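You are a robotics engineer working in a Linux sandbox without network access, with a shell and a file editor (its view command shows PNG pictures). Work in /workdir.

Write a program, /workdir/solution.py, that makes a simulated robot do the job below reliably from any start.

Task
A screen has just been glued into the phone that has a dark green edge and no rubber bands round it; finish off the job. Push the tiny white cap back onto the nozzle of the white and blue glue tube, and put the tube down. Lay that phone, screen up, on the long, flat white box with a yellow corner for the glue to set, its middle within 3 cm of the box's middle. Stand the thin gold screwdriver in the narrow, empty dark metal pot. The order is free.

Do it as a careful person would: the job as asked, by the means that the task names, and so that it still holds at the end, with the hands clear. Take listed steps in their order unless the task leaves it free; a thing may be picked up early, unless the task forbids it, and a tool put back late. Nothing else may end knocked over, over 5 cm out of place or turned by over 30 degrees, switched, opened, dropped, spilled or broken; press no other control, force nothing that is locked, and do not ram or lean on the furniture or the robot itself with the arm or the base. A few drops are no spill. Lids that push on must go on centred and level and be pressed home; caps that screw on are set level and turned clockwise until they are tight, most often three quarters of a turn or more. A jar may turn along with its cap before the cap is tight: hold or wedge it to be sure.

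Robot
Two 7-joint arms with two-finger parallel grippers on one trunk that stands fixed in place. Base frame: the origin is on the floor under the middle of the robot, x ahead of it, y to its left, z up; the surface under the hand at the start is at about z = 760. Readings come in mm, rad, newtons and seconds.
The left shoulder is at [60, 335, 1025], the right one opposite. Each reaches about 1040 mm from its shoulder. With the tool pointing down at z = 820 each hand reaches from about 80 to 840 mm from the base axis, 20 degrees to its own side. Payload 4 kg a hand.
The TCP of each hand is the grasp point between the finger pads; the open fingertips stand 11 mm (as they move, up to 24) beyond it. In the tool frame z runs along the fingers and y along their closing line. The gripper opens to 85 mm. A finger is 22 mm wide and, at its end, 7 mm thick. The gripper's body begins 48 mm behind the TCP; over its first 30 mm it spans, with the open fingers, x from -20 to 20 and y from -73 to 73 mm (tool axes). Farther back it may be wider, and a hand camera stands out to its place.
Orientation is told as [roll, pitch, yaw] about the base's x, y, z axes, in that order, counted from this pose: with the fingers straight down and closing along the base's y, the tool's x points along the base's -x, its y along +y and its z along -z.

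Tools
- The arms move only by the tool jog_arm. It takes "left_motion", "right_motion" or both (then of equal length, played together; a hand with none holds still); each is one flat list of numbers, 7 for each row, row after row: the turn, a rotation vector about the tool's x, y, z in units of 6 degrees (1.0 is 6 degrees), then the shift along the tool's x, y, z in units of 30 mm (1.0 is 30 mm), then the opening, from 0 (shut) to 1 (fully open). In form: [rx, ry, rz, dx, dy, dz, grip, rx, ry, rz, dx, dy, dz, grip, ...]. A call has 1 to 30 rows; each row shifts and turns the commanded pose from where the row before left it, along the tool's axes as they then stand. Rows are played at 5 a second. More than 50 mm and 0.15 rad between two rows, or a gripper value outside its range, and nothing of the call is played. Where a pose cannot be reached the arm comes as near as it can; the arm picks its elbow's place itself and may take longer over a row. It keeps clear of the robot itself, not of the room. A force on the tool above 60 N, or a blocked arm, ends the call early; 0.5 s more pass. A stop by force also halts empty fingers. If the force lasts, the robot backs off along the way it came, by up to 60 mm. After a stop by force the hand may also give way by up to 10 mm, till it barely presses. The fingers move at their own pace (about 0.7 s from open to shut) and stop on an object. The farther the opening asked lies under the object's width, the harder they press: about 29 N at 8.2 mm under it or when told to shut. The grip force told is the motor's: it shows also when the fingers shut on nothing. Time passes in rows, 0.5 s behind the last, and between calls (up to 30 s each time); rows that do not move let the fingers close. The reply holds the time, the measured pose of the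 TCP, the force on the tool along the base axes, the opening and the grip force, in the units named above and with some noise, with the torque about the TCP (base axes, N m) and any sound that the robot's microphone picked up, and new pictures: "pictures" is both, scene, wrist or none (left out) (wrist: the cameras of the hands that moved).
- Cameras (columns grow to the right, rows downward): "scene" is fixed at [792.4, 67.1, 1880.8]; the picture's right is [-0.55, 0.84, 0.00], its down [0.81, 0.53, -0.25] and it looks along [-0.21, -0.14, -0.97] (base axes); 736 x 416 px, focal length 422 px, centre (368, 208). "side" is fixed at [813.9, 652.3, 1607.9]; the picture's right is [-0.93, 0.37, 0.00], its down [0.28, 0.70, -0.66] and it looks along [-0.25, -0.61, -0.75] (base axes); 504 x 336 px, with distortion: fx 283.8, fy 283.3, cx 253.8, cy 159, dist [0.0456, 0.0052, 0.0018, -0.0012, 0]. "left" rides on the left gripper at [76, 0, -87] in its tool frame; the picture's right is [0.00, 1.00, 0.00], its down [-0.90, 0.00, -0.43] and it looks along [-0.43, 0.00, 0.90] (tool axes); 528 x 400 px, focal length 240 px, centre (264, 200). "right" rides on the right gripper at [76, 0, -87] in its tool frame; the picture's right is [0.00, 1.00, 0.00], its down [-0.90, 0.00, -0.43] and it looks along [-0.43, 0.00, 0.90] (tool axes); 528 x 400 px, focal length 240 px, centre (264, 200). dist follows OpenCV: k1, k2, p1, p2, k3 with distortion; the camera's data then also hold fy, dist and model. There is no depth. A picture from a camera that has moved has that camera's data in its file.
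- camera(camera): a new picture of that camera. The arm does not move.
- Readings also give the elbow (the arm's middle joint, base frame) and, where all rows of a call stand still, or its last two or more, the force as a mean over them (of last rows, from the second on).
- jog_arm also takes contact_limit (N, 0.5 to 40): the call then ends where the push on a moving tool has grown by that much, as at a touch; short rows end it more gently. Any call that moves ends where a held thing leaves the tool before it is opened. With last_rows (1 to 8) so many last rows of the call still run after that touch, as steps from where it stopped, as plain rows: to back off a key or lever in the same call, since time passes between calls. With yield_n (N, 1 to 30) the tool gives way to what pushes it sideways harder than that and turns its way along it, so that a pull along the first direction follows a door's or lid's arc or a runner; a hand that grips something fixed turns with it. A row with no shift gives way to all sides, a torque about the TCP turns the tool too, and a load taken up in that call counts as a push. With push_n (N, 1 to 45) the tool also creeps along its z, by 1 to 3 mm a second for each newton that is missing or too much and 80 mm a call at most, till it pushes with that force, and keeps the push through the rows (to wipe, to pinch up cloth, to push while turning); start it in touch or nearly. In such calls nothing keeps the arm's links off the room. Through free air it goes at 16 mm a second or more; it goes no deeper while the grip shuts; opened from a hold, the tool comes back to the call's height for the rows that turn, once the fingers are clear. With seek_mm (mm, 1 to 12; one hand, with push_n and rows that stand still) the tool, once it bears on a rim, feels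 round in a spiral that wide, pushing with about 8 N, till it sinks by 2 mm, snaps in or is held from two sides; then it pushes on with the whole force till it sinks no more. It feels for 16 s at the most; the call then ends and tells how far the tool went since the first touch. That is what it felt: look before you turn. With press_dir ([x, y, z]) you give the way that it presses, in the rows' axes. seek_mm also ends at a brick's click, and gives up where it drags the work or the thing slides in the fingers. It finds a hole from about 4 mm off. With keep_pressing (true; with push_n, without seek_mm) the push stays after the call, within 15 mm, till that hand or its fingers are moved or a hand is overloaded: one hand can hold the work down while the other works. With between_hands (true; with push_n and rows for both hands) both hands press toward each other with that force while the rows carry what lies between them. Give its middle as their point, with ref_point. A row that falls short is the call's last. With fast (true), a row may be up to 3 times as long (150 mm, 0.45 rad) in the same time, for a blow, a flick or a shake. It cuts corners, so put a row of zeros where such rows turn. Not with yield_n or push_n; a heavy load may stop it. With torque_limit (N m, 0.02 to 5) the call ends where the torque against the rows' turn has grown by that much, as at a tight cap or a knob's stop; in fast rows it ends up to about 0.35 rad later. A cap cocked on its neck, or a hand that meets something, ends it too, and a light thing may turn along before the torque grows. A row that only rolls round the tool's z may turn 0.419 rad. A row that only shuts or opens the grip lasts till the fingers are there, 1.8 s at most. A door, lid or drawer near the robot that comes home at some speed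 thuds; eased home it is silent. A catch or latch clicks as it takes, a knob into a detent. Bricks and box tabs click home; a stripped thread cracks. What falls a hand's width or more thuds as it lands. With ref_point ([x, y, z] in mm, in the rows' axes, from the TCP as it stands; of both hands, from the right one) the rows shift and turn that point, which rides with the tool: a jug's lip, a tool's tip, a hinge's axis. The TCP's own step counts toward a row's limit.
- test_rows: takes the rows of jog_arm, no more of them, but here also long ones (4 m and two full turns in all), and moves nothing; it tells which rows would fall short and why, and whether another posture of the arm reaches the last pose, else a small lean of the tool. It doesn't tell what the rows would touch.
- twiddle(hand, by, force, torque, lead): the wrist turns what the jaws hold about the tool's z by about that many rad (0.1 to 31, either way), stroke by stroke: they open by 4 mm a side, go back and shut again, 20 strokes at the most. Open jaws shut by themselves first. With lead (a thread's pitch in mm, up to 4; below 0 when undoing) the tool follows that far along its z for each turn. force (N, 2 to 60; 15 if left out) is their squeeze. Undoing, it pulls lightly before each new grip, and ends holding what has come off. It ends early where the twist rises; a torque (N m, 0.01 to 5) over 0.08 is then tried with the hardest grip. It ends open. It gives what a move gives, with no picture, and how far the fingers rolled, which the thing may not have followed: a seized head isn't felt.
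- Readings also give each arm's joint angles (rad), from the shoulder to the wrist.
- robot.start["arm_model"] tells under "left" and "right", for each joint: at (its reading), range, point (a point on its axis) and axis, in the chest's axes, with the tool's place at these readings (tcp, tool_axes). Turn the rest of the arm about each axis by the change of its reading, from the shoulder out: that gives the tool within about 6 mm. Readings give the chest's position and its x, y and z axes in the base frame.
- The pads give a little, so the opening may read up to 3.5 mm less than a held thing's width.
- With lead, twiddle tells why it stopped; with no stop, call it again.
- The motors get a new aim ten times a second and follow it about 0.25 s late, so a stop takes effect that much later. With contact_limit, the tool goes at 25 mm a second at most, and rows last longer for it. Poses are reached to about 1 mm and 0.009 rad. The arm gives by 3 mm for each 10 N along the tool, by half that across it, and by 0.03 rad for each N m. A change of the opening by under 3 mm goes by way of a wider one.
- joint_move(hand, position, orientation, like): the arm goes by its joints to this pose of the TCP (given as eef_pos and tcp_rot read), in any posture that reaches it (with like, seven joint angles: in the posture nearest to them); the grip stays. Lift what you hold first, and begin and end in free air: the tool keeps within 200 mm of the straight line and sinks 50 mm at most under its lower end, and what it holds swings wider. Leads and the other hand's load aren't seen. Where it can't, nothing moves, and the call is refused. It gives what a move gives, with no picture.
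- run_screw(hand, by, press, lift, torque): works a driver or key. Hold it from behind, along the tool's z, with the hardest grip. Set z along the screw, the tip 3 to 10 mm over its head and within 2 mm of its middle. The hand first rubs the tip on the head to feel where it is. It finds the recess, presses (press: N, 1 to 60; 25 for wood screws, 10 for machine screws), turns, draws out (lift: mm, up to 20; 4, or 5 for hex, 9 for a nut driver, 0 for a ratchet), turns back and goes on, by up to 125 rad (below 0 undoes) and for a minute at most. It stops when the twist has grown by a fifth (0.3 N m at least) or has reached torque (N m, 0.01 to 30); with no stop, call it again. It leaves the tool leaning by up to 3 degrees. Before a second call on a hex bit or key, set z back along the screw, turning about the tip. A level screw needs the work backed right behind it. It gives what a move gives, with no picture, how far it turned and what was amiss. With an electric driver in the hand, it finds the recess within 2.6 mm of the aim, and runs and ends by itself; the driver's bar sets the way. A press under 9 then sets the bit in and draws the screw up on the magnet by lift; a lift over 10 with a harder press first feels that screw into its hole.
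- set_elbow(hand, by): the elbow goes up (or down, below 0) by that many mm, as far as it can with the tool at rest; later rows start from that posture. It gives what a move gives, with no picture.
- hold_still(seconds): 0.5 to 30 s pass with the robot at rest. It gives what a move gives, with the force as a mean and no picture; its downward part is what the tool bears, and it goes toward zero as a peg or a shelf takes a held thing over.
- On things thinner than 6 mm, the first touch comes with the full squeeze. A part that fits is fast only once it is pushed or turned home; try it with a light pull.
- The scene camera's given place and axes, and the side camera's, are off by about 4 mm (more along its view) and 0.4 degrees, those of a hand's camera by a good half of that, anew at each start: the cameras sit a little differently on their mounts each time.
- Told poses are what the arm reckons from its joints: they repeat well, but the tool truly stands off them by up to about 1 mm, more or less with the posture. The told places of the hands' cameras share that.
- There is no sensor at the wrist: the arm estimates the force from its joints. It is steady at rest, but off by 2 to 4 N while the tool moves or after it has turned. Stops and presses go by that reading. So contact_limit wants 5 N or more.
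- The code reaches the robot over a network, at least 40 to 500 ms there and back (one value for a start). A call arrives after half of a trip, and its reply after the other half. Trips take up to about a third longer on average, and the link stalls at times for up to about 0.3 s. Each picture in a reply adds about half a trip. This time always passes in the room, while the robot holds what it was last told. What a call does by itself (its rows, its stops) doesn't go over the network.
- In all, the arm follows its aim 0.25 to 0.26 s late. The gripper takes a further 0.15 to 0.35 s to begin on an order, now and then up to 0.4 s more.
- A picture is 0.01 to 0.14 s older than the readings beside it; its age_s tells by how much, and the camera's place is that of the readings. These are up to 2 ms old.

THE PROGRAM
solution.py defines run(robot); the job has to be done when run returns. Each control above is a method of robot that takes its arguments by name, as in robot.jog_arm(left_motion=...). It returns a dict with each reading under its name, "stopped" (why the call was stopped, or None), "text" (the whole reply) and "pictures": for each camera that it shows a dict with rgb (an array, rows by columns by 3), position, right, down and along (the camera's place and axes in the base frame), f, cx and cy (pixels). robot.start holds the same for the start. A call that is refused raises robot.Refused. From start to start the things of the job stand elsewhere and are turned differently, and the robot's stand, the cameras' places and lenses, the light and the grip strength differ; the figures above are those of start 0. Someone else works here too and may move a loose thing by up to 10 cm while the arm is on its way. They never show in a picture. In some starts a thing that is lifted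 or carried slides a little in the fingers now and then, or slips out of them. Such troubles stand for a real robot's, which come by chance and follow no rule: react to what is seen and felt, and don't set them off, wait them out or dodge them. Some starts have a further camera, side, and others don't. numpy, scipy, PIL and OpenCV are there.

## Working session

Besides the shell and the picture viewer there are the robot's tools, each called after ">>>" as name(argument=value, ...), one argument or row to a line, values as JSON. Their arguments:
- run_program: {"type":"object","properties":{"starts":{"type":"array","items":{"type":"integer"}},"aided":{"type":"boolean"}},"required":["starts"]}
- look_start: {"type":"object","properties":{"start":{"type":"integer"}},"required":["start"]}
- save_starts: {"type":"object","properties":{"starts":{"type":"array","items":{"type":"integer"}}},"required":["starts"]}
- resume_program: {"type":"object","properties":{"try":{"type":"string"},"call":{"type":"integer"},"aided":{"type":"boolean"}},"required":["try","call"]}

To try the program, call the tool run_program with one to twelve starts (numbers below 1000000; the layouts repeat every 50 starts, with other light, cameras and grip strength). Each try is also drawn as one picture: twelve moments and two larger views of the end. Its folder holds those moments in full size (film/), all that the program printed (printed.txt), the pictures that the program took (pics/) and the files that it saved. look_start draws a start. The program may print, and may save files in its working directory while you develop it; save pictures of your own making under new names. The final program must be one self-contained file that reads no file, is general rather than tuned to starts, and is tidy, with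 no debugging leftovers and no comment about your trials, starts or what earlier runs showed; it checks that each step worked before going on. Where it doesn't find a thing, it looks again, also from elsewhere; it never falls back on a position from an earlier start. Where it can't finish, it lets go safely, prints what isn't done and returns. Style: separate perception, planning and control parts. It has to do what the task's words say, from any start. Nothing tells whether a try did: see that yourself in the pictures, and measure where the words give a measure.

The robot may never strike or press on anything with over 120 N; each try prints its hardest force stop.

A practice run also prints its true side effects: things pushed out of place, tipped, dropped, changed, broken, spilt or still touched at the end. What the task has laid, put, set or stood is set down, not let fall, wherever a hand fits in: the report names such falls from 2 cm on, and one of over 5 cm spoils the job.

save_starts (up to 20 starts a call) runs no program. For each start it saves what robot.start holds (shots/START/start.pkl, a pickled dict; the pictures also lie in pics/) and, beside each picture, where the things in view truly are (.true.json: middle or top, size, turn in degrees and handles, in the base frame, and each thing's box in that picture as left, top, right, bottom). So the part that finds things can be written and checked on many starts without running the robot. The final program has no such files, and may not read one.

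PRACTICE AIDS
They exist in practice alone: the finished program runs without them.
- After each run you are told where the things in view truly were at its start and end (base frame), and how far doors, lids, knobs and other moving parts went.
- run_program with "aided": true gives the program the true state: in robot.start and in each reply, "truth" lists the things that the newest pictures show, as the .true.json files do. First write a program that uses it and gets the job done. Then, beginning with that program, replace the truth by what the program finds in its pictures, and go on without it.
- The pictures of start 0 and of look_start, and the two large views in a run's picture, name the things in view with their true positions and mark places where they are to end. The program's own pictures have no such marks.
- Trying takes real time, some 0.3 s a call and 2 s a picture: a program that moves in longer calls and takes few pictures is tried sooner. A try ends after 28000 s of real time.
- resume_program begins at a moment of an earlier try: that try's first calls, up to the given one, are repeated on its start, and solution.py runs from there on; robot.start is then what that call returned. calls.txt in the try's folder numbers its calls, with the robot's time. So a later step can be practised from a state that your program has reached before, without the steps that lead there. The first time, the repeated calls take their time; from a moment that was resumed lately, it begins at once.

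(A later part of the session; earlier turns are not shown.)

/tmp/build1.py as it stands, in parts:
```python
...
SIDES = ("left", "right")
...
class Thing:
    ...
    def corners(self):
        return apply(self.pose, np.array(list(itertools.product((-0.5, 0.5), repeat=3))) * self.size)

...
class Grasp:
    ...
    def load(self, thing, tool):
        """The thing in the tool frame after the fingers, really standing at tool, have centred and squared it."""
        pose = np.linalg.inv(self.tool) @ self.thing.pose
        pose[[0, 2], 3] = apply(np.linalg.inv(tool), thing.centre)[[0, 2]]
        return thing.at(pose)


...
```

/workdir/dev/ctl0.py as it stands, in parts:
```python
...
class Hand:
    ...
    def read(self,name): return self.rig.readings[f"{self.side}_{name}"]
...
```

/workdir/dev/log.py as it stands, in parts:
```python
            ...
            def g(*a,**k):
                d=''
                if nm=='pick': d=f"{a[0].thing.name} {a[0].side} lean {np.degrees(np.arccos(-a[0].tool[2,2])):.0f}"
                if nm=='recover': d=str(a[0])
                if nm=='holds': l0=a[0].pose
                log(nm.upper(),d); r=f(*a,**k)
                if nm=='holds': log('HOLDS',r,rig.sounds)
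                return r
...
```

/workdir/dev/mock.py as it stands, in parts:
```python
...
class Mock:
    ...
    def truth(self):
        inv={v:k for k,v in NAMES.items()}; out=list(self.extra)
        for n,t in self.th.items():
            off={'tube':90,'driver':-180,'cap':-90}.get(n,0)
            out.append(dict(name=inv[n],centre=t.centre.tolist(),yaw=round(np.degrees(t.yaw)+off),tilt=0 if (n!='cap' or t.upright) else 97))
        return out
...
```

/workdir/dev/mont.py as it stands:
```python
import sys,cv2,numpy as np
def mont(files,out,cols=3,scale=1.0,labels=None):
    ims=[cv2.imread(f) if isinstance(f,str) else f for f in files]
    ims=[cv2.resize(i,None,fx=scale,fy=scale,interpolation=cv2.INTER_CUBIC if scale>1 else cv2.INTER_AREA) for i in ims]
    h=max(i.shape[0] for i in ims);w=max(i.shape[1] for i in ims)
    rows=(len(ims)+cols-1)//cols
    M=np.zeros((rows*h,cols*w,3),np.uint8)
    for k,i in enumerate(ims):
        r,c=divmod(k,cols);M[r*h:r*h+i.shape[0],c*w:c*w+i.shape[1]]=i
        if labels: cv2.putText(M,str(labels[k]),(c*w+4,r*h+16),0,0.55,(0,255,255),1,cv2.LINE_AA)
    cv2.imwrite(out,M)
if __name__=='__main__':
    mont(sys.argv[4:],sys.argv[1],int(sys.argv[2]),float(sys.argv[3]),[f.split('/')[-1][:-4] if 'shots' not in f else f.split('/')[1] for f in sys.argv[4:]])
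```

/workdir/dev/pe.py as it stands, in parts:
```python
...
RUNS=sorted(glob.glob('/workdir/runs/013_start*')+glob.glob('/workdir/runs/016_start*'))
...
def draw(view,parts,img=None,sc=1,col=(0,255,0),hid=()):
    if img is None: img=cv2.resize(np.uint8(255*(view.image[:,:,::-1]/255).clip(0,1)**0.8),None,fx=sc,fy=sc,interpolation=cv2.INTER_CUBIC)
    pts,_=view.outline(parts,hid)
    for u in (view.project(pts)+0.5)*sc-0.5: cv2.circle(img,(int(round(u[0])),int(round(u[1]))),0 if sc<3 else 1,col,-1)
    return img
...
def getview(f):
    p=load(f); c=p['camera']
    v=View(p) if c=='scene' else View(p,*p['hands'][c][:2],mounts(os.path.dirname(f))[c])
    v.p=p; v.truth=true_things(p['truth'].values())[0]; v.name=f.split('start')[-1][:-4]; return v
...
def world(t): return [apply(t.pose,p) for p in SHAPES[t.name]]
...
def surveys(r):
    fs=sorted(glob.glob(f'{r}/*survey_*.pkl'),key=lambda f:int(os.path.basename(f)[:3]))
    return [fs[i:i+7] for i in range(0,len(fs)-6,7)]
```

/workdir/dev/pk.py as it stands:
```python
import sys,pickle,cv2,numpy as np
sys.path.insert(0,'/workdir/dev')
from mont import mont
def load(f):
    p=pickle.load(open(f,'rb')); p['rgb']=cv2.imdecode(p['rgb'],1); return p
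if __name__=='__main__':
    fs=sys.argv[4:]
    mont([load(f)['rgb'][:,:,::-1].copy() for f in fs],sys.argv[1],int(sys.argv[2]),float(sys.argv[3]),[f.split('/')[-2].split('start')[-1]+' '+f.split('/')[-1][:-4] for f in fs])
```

View /tmp/a.png

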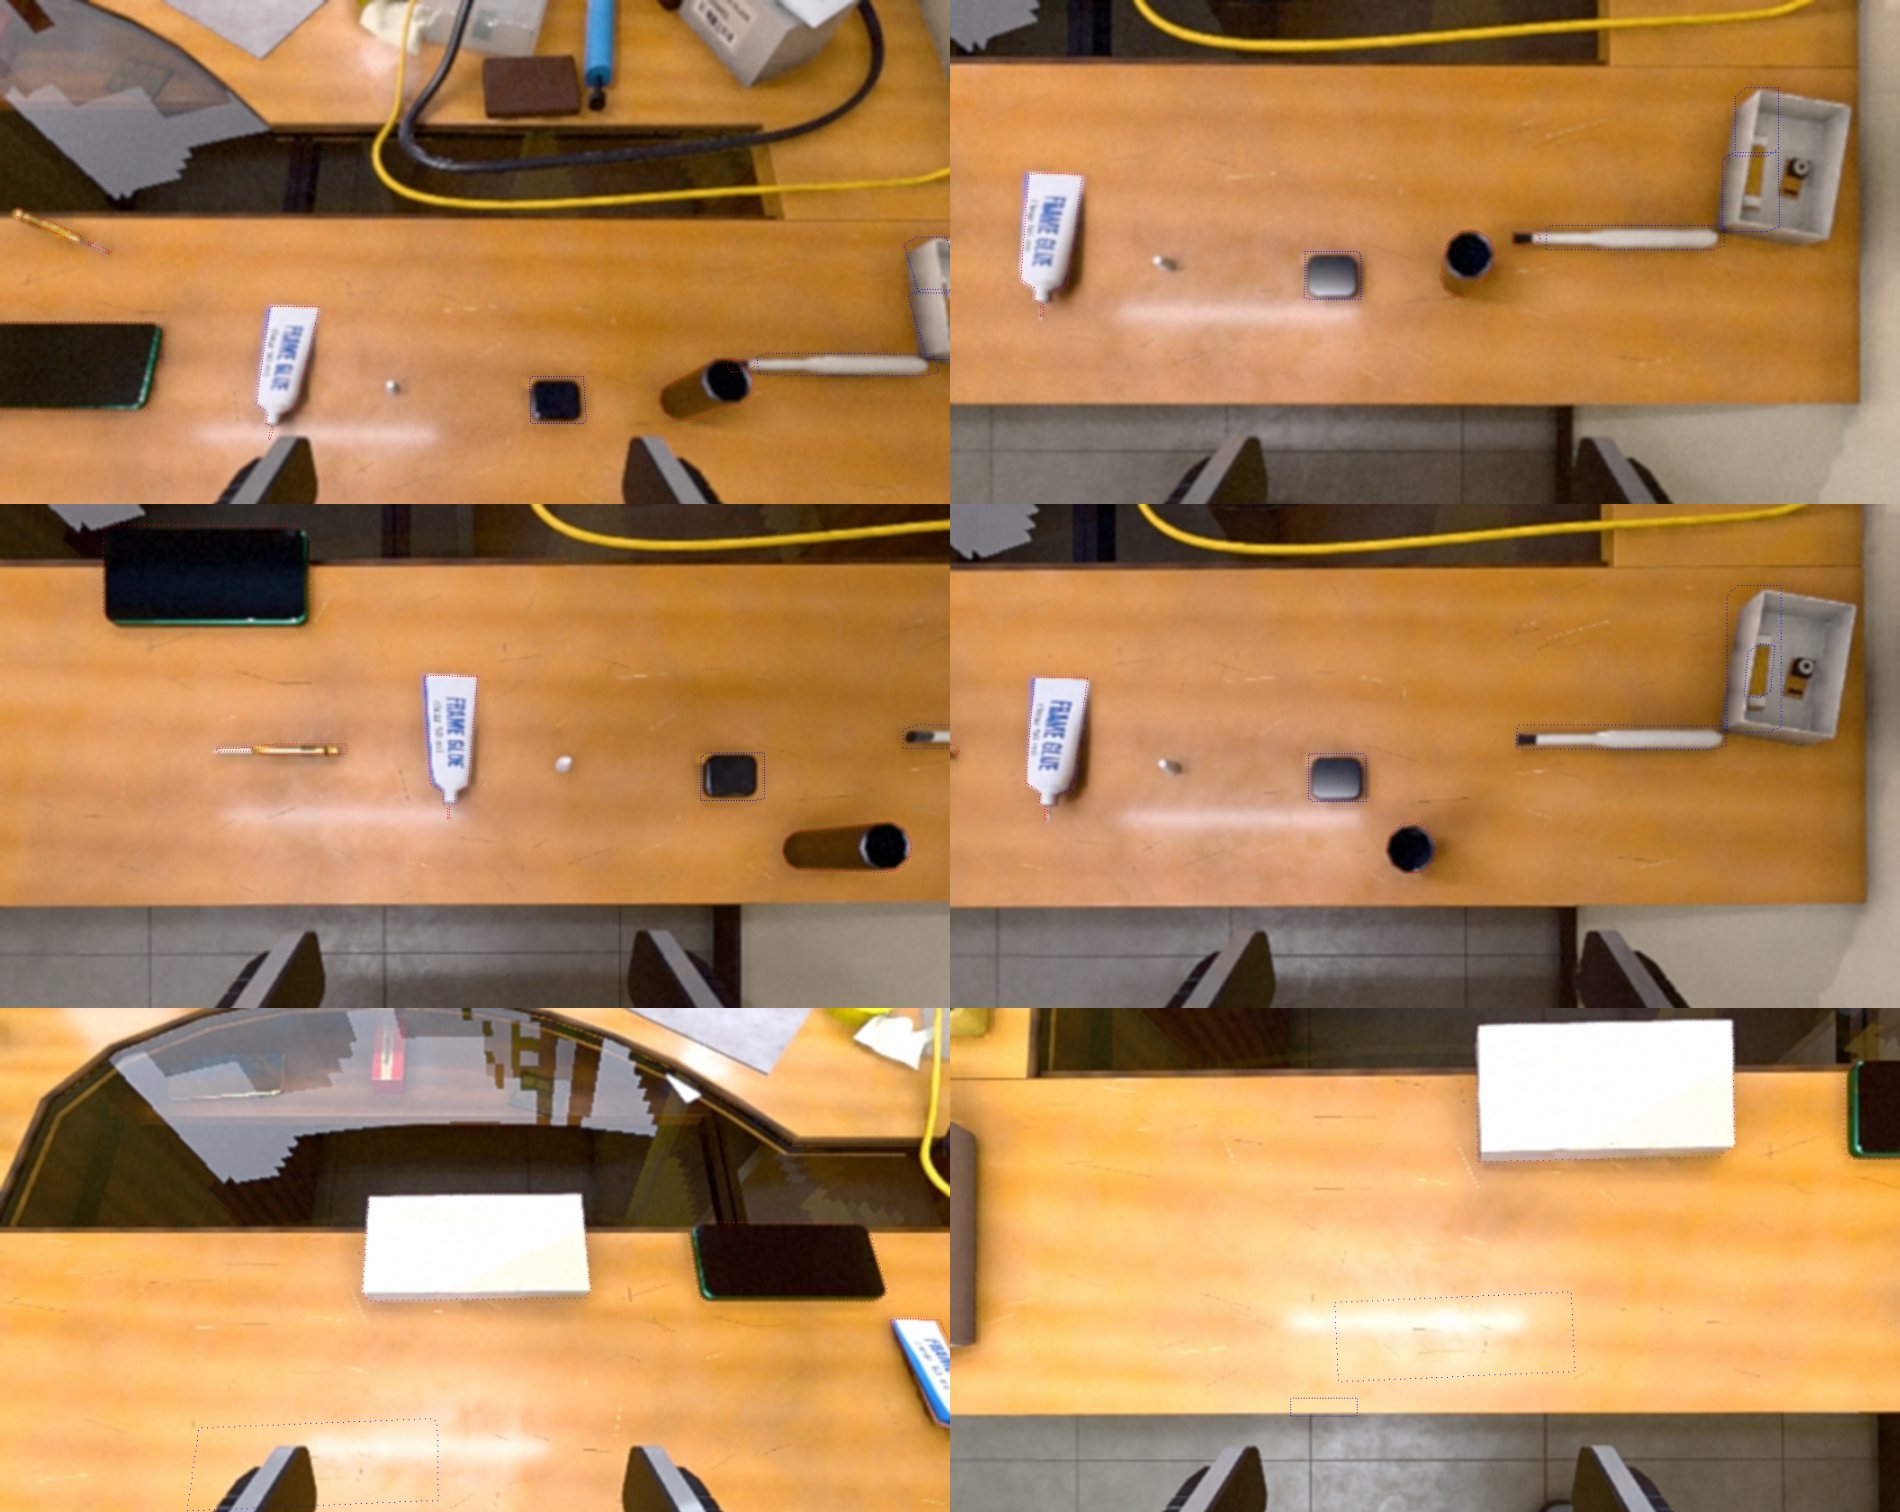

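```bash
cd /workdir; cat > /tmp/v2.py <<'E'
exec(open('/workdir/dev/pe.py').read())
out=[]
for s in range(35):
    st=pickle.load(open(f'shots/{s}/start.pkl','rb'))
    for c in SIDES:
        im=np.float32(st['pictures'][c]['rgb']); r,g,b=np.moveaxis(im,2,0); w=(r-g)/(r+12); sat=(r-b)/(r+12)
        o=(w>0.18)&(w<0.55)&(sat>0.4)&(r>70)
        out.append((int(np.percentile(g[o],65)),int(np.percentile(r[o],65)),int(np.percentile(b[o],65)),round(float((r>250).mean()),2),s,c[0]))
out.sort(); print(out[:6]); print(out[-10:])
for r in RUNS:
    print(r.split('start')[-1],[int(np.percentile(load(f)['rgb'][60:200,:,1],50)) for f in (surveys(r)[0][k] for k in (1,3,4,6))],end=' ')
E
python3 /tmp/v2.py
```

```text
[(98, 158, 48, 0.0, 24, 'r'), (108, 170, 52, 0.0, 14, 'r'), (112, 180, 56, 0.0, 1, 'r'), (116, 181, 55, 0.0, 8, 'r'), (118, 184, 59, 0.0, 19, 'r'), (119, 184, 59, 0.0, 15, 'r')]
[(152, 234, 77, 0.03, 18, 'l'), (153, 230, 80, 0.01, 12, 'l'), (153, 236, 76, 0.03, 9, 'l'), (153, 247, 80, 0.08, 34, 'l'), (154, 236, 83, 0.08, 33, 'r'), (154, 242, 76, 0.08, 6, 'l'), (155, 232, 85, 0.01, 33, 'l'), (162, 250, 88, 0.09, 30, 'l'), (164, 248, 79, 0.12, 7, 'l'), (167, 254, 68, 0.2, 7, 'r')]
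11 [134, 145, 134, 118] 14 [123, 126, 121, 100] 15 [134, 135, 123, 110] 21 [149, 138, 126, 114] 23 [154, 148, 150, 126] 27 [141, 118, 126, 115] 34 [136, 122, 133, 117] 4 [135, 133, 140, 130] 5 [145, 127, 115, 118] 7 [185, 181, 190, 170] 8 [127, 142, 124, 115] 9 [160, 147, 122, 109] 10 [141, 148, 132, 121] 12 [146, 129, 133, 120] 13 [153, 124, 137, 118] 16 [138, 132, 123, 116] 17 [140, 142, 117, 116] 18 [151, 131, 137, 139] 19 [130, 129, 121, 122] 2 [140, 152, 137, 117] 20 [151, 140, 121, 116] 22 [125, 131, 121, 111] 24 [138, 131, 100, 100] 6 [146, 146, 121, 128] 
```

```bash
cd /workdir; ls runs/016_start10 runs/016_start16 | tr '\n' ' '; cat > /tmp/v3.py <<'E'
exec(open('/workdir/dev/pe.py').read())
fs=sorted(f for f in glob.glob(f'/workdir/runs/{sys.argv[1]}/*.pkl') if 'survey' not in f)[:16]
ims=[]
for f in fs:
    v=getview(f); img=None
    for t in v.truth.values():
        if ((t.corners()-v.position)@v.axes[2]).min()>5: img=draw(v,world(t),img,sc=1,col=(0,255,0))
    ims.append(img)
mont(ims,'/tmp/a.png',4,0.9,[os.path.basename(f)[:-4] for f in fs])
E
python3 /tmp/v3.py 016_start10
```

```text
runs/016_start10: 000_survey_scene.pkl 001_survey_left.pkl 002_survey_left.pkl 003_survey_left.pkl 004_survey_right.pkl 005_survey_right.pkl 006_survey_right.pkl 007_<lambda>_left.pkl 008_<lambda>_right.pkl 009_checktube_left.pkl 010_checktube_left.pkl 011_checkcap_right.pkl 012_checkcap_right.pkl 013_regard_loadcap_right.pkl 014_survey_scene.pkl 015_survey_left.pkl 016_survey_left.pkl 017_survey_left.pkl 018_survey_right.pkl 019_survey_right.pkl 020_survey_right.pkl 021_checktube_left.pkl 022_checktube_left.pkl 023_checkcap_right.pkl 024_checkcap_right.pkl 025_regard_loadcap_right.pkl 026_regard_loadtube_left.pkl 027_cap_tube_left.pkl 028_checkdriver_right.pkl 029_checkdriver_right.pkl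 030_checkpot_right.pkl 031_regard_loaddriver_right.pkl 032_checkpot_right.pkl 033_regard_loaddriver_right.pkl 034_checkpot_right.pkl 035_stand_driver_right.pkl 036_checkphone_left.pkl 037_checkphone_left.pkl 038_regard_loadphone_left.pkl 039_checkbox_left.pkl 040_checktube_right.pkl 041_checktube_right.pkl 042_survey_scene.pkl 043_survey_left.pkl 044_survey_left.pkl 045_survey_left.pkl 046_survey_right.pkl 047_survey_right.pkl 048_survey_right.pkl calls.txt film film.png log.txt mount.npy pics printed.txt solution.py  runs/016_start16: 000_survey_scene.pkl 001_survey_left.pkl 002_survey_left.pkl 003_survey_left.pkl 004_survey_right.pkl 005_survey_right.pkl 006_survey_right.pkl 007_<lambda>_left.pkl 008_<lambda>_right.pkl 009_checktube_left.pkl 010_checktube_left.pkl 011_checkcap_right.pkl 012_checkcap_right.pkl 013_regard_loadcap_right.pkl 014_regard_loadtube_left.pkl 015_cap_tube_left.pkl 016_checkdriver_right.pkl 017_checkdriver_right.pkl 018_checkpot_right.pkl 019_regard_loaddriver_right.pkl 020_checkpot_right.pkl 021_regard_loaddriver_right.pkl 022_checkpot_right.pkl 023_stand_driver_right.pkl 024_checkphone_left.pkl 025_checkphone_left.pkl 026_survey_scene.pkl 027_survey_left.pkl 028_survey_left.pkl 029_survey_left.pkl 030_survey_right.pkl 031_survey_right.pkl 032_survey_right.pkl 033_checkphone_left.pkl 034_checkphone_left.pkl 035_survey_scene.pkl 036_survey_left.pkl 037_survey_left.pkl 038_survey_left.pkl 039_survey_right.pkl 040_survey_right.pkl 041_survey_right.pkl calls.txt film film.png log.txt mount.npy pics printed.txt solution.py 
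```

View /tmp/a.png

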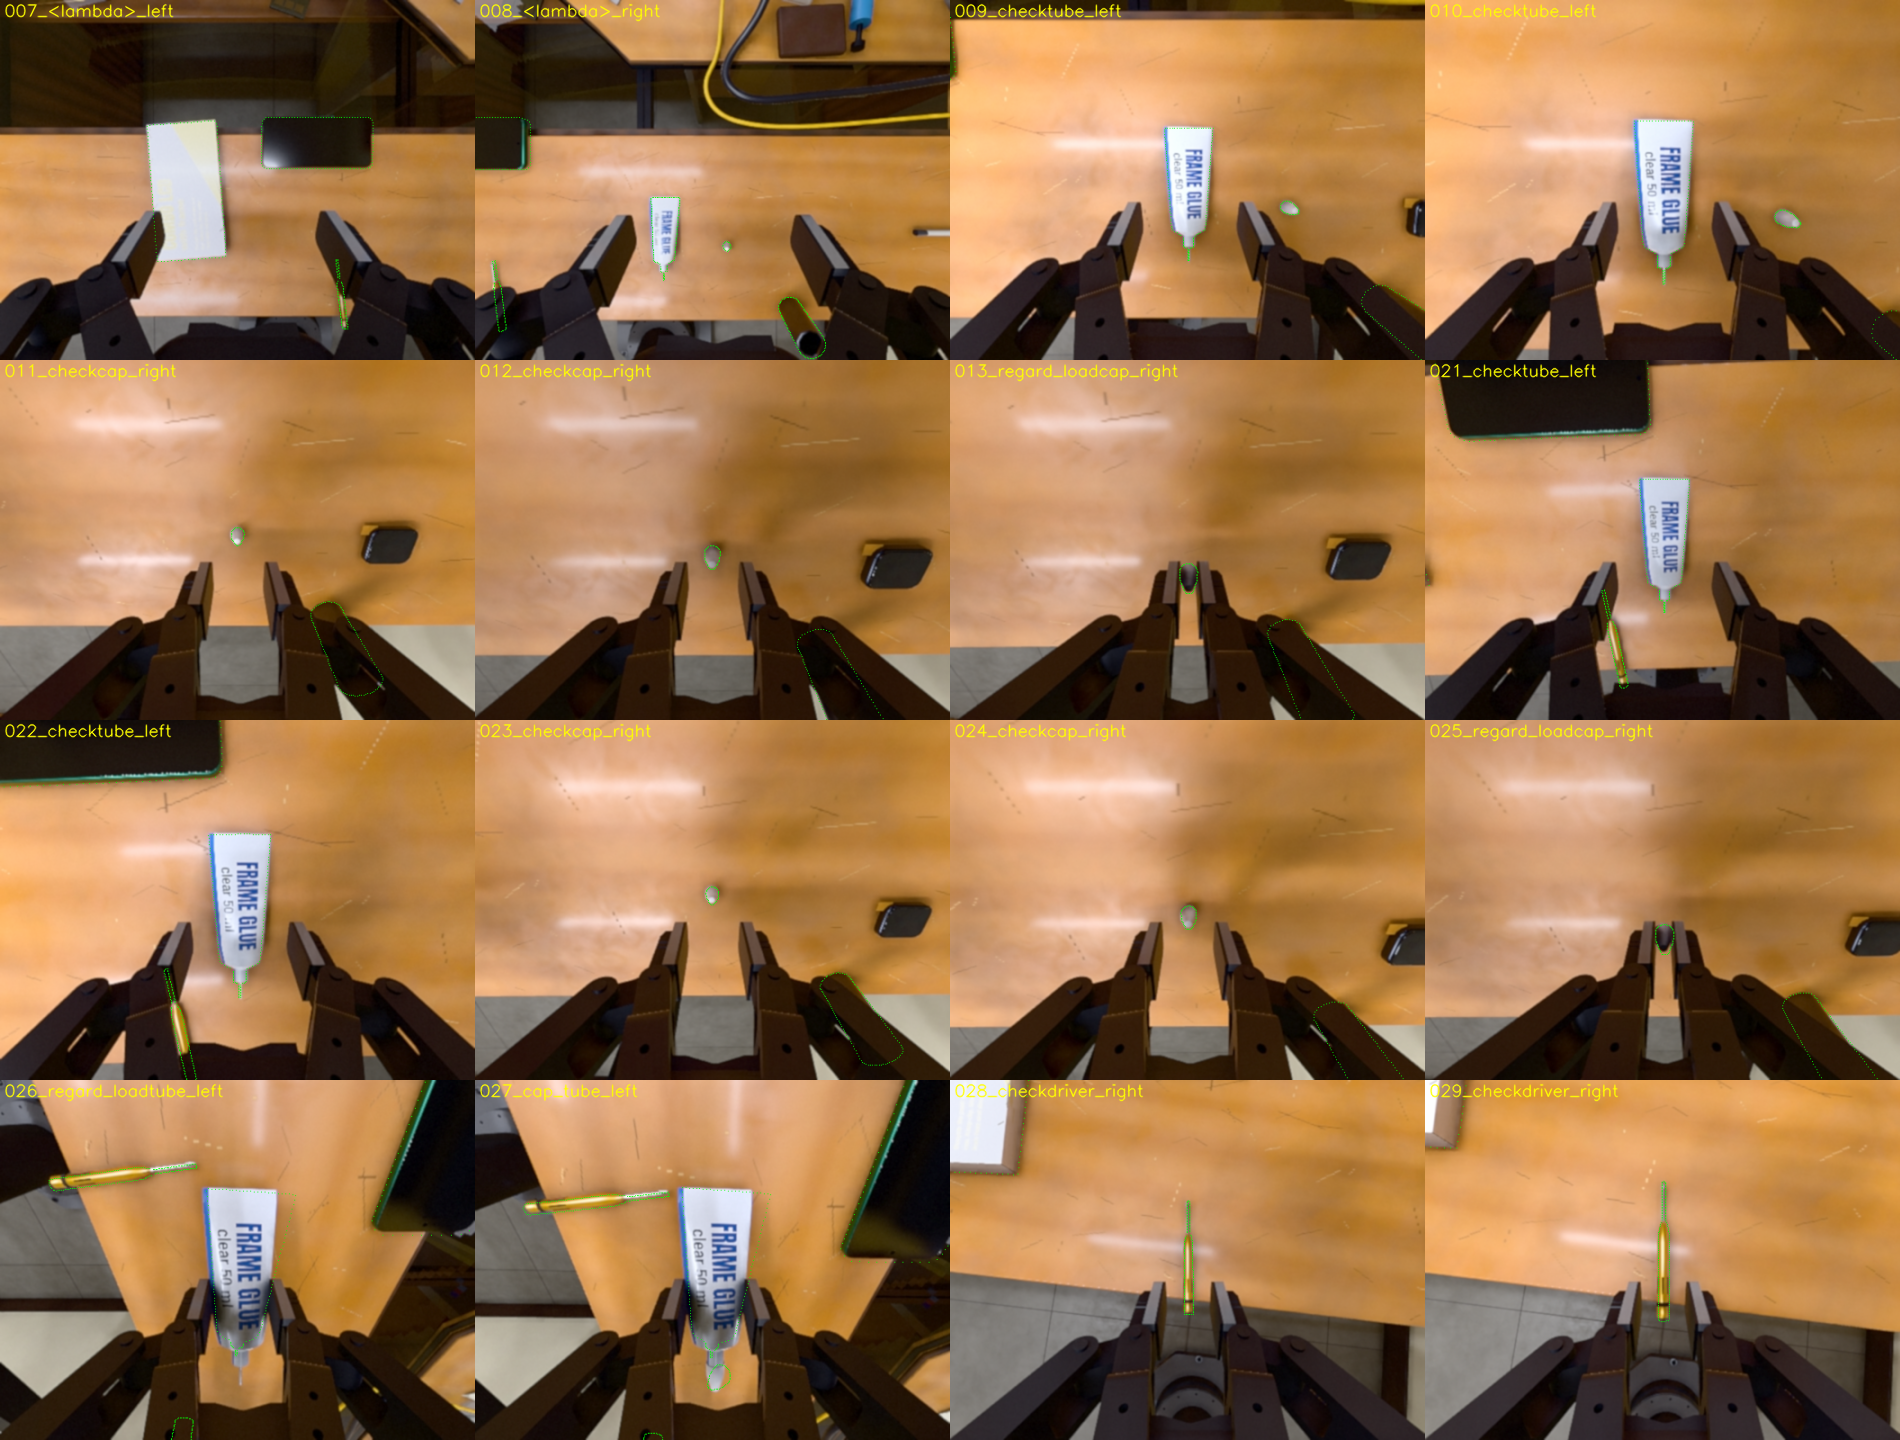

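```bash
cd /workdir; sed -i 's/\[:16\]/[int(sys.argv[2]):int(sys.argv[3])]/' /tmp/v3.py; python3 /tmp/v3.py 016_start10 16 28
```

```text
(no output)
```

View /tmp/a.png

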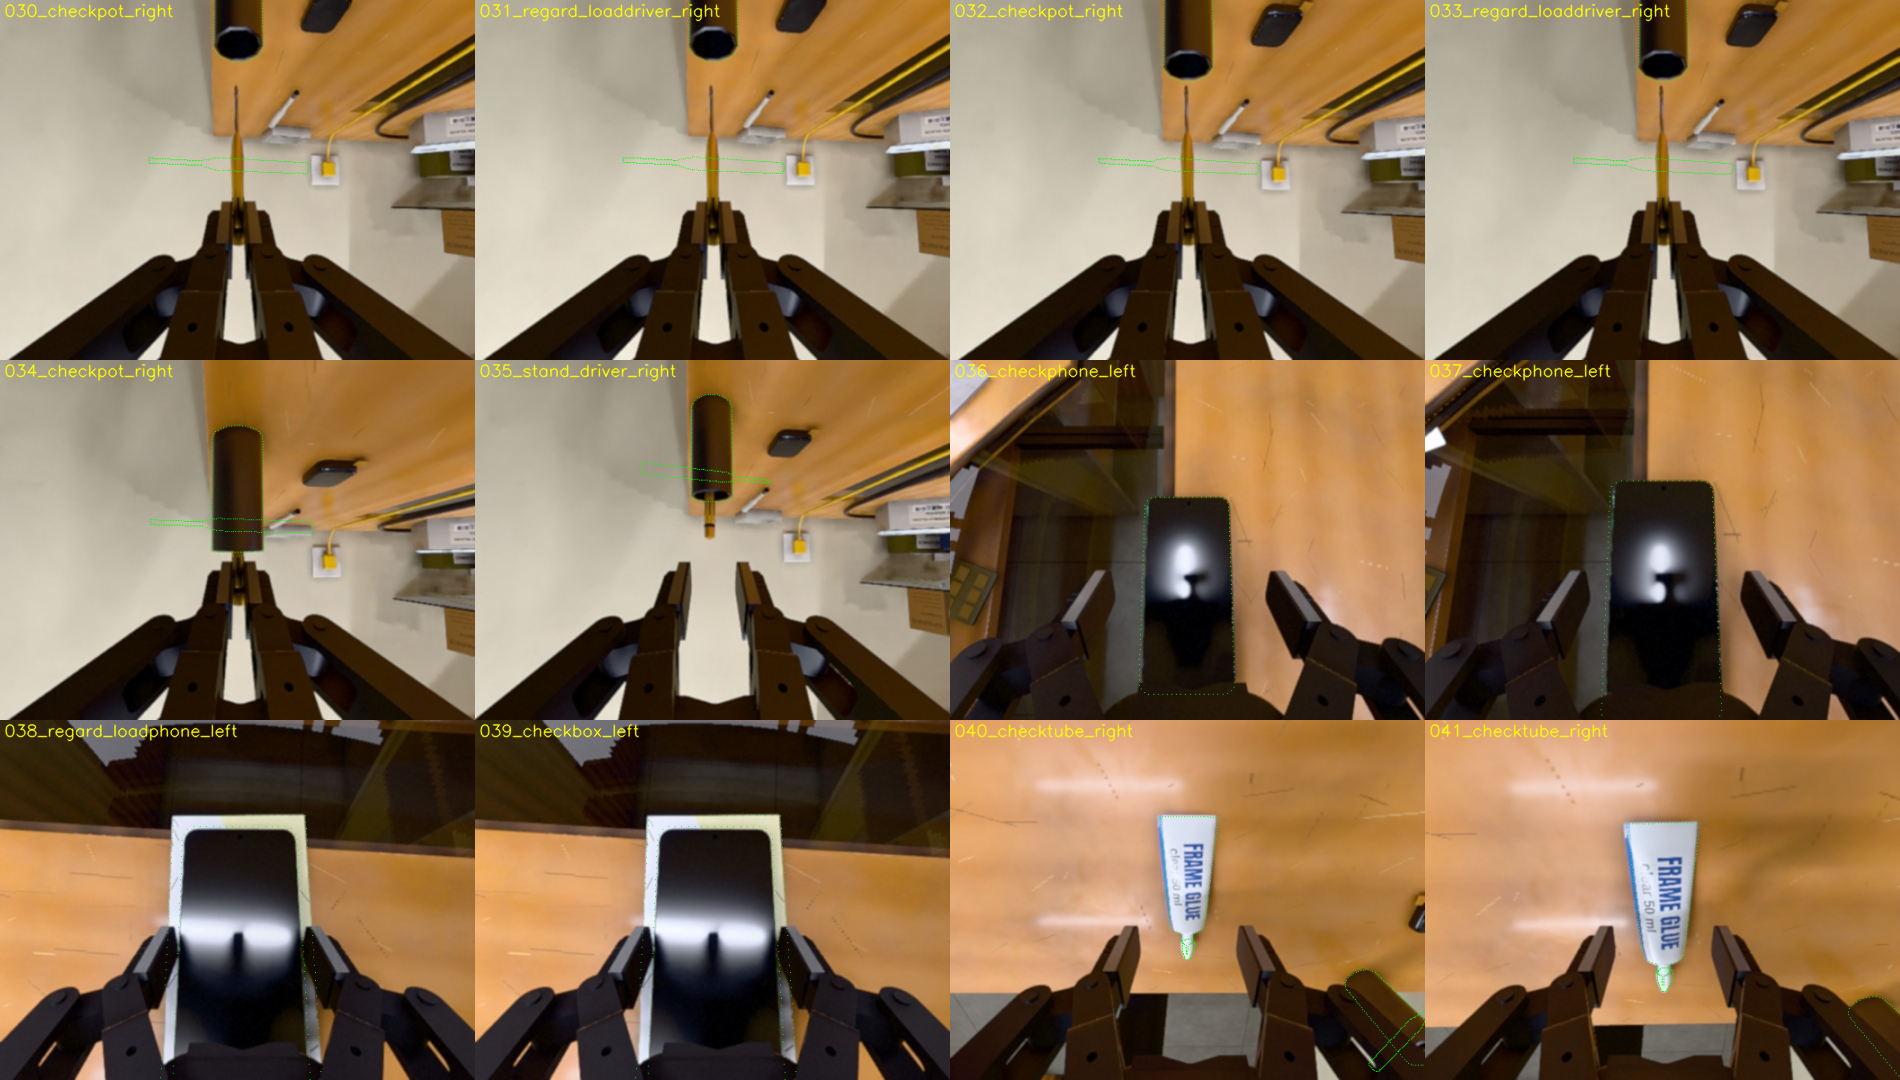

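```bash
cd /workdir; grep -H MOVED runs/*/log.txt | cut -c1-150; grep -H -B3 "RECOVER" runs/013_*/log.txt runs/016_*/log.txt | grep RECOVER | cut -c1-130
```

```text
runs/013_start23/log.txt:MOVED phone [789.  56. 764.] [778. -28. 764.]
runs/013_start27/log.txt:MOVED cap [722. -90. 765.] [718. -94. 765.]
runs/013_start34/log.txt:MOVED phone [697.  79. 764.] [670. 154. 764.]
runs/013_start8/log.txt:MOVED cap [652.  30. 765.] [652.  28. 765.]
runs/016_start13/log.txt:MOVED phone [617.  63. 764.] [695.   1. 764.]
runs/016_start19/log.txt:MOVED phone [726.  16. 764.] [648.  55. 764.]
runs/016_start6/log.txt:MOVED phone [765.  26. 764.] [783. -41. 764.]
runs/013_start14/log.txt:RECOVER the fingers did not close on the driver
runs/013_start14/log.txt:RECOVER the fingers did not close on the driver
runs/013_start14/log.txt:RECOVER the fingers did not close on the driver
runs/013_start14/log.txt:RECOVER the phone is not in the fingers
runs/013_start14/log.txt:RECOVER the phone is not in the fingers
runs/013_start14/log.txt:RECOVER the fingers did not close on the phone
runs/013_start14/log.txt:RECOVER the fingers did not close on the driver
runs/013_start14/log.txt:RECOVER the phone is out of reach
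runs/013_start14/log.txt:RECOVER the phone is out of reach
runs/013_start14/log.txt:RECOVER the phone is out of reach
runs/013_start23/log.txt:RECOVER the cap is not in the fingers
runs/013_start23/log.txt:RECOVER the cap would not snap onto the nozzle
runs/013_start23/log.txt:RECOVER the cap is not in the fingers
runs/013_start23/log.txt:RECOVER the phone is not where it was
runs/013_start23/log.txt:RECOVER the phone is not in the fingers
runs/013_start23/log.txt:RECOVER the cap would not snap onto the nozzle
runs/013_start23/log.txt:RECOVER there is no place for the two hands to meet
runs/013_start23/log.txt:RECOVER there is no place for the two hands to meet
runs/013_start27/log.txt:RECOVER the cap is not in the fingers
runs/013_start27/log.txt:RECOVER the cap is not where it was
runs/013_start27/log.txt:RECOVER the fingers did not close on the cap
runs/013_start27/log.txt:RECOVER there is no place for the two hands to meet
runs/013_start27/log.txt:RECOVER there is no place for the two hands to meet
runs/013_start27/log.txt:RECOVER there is no place for the two hands to meet
runs/013_start34/log.txt:RECOVER the phone is not where it was
runs/013_start8/log.txt:RECOVER the cap is not in the fingers
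runs/013_start8/log.txt:RECOVER the fingers did not close on the cap
runs/013_start8/log.txt:RECOVER the fingers did not close on the cap
runs/013_start8/log.txt:RECOVER the cap is not where it was
runs/013_start8/log.txt:RECOVER the fingers did not close on the cap
runs/013_start8/log.txt:RECOVER the fingers did not close on the cap
runs/016_start10/log.txt:RECOVER the cap is not in the fingers
runs/016_start12/log.txt:RECOVER the phone is not in the fingers
runs/016_start13/log.txt:RECOVER the phone is not where it was
runs/016_start16/log.txt:RECOVER the phone is not in the fingers
runs/016_start16/log.txt:RECOVER the fingers did not close on the phone
runs/016_start19/log.txt:RECOVER the phone is not where it was
runs/016_start6/log.txt:RECOVER the phone is not where it was
```

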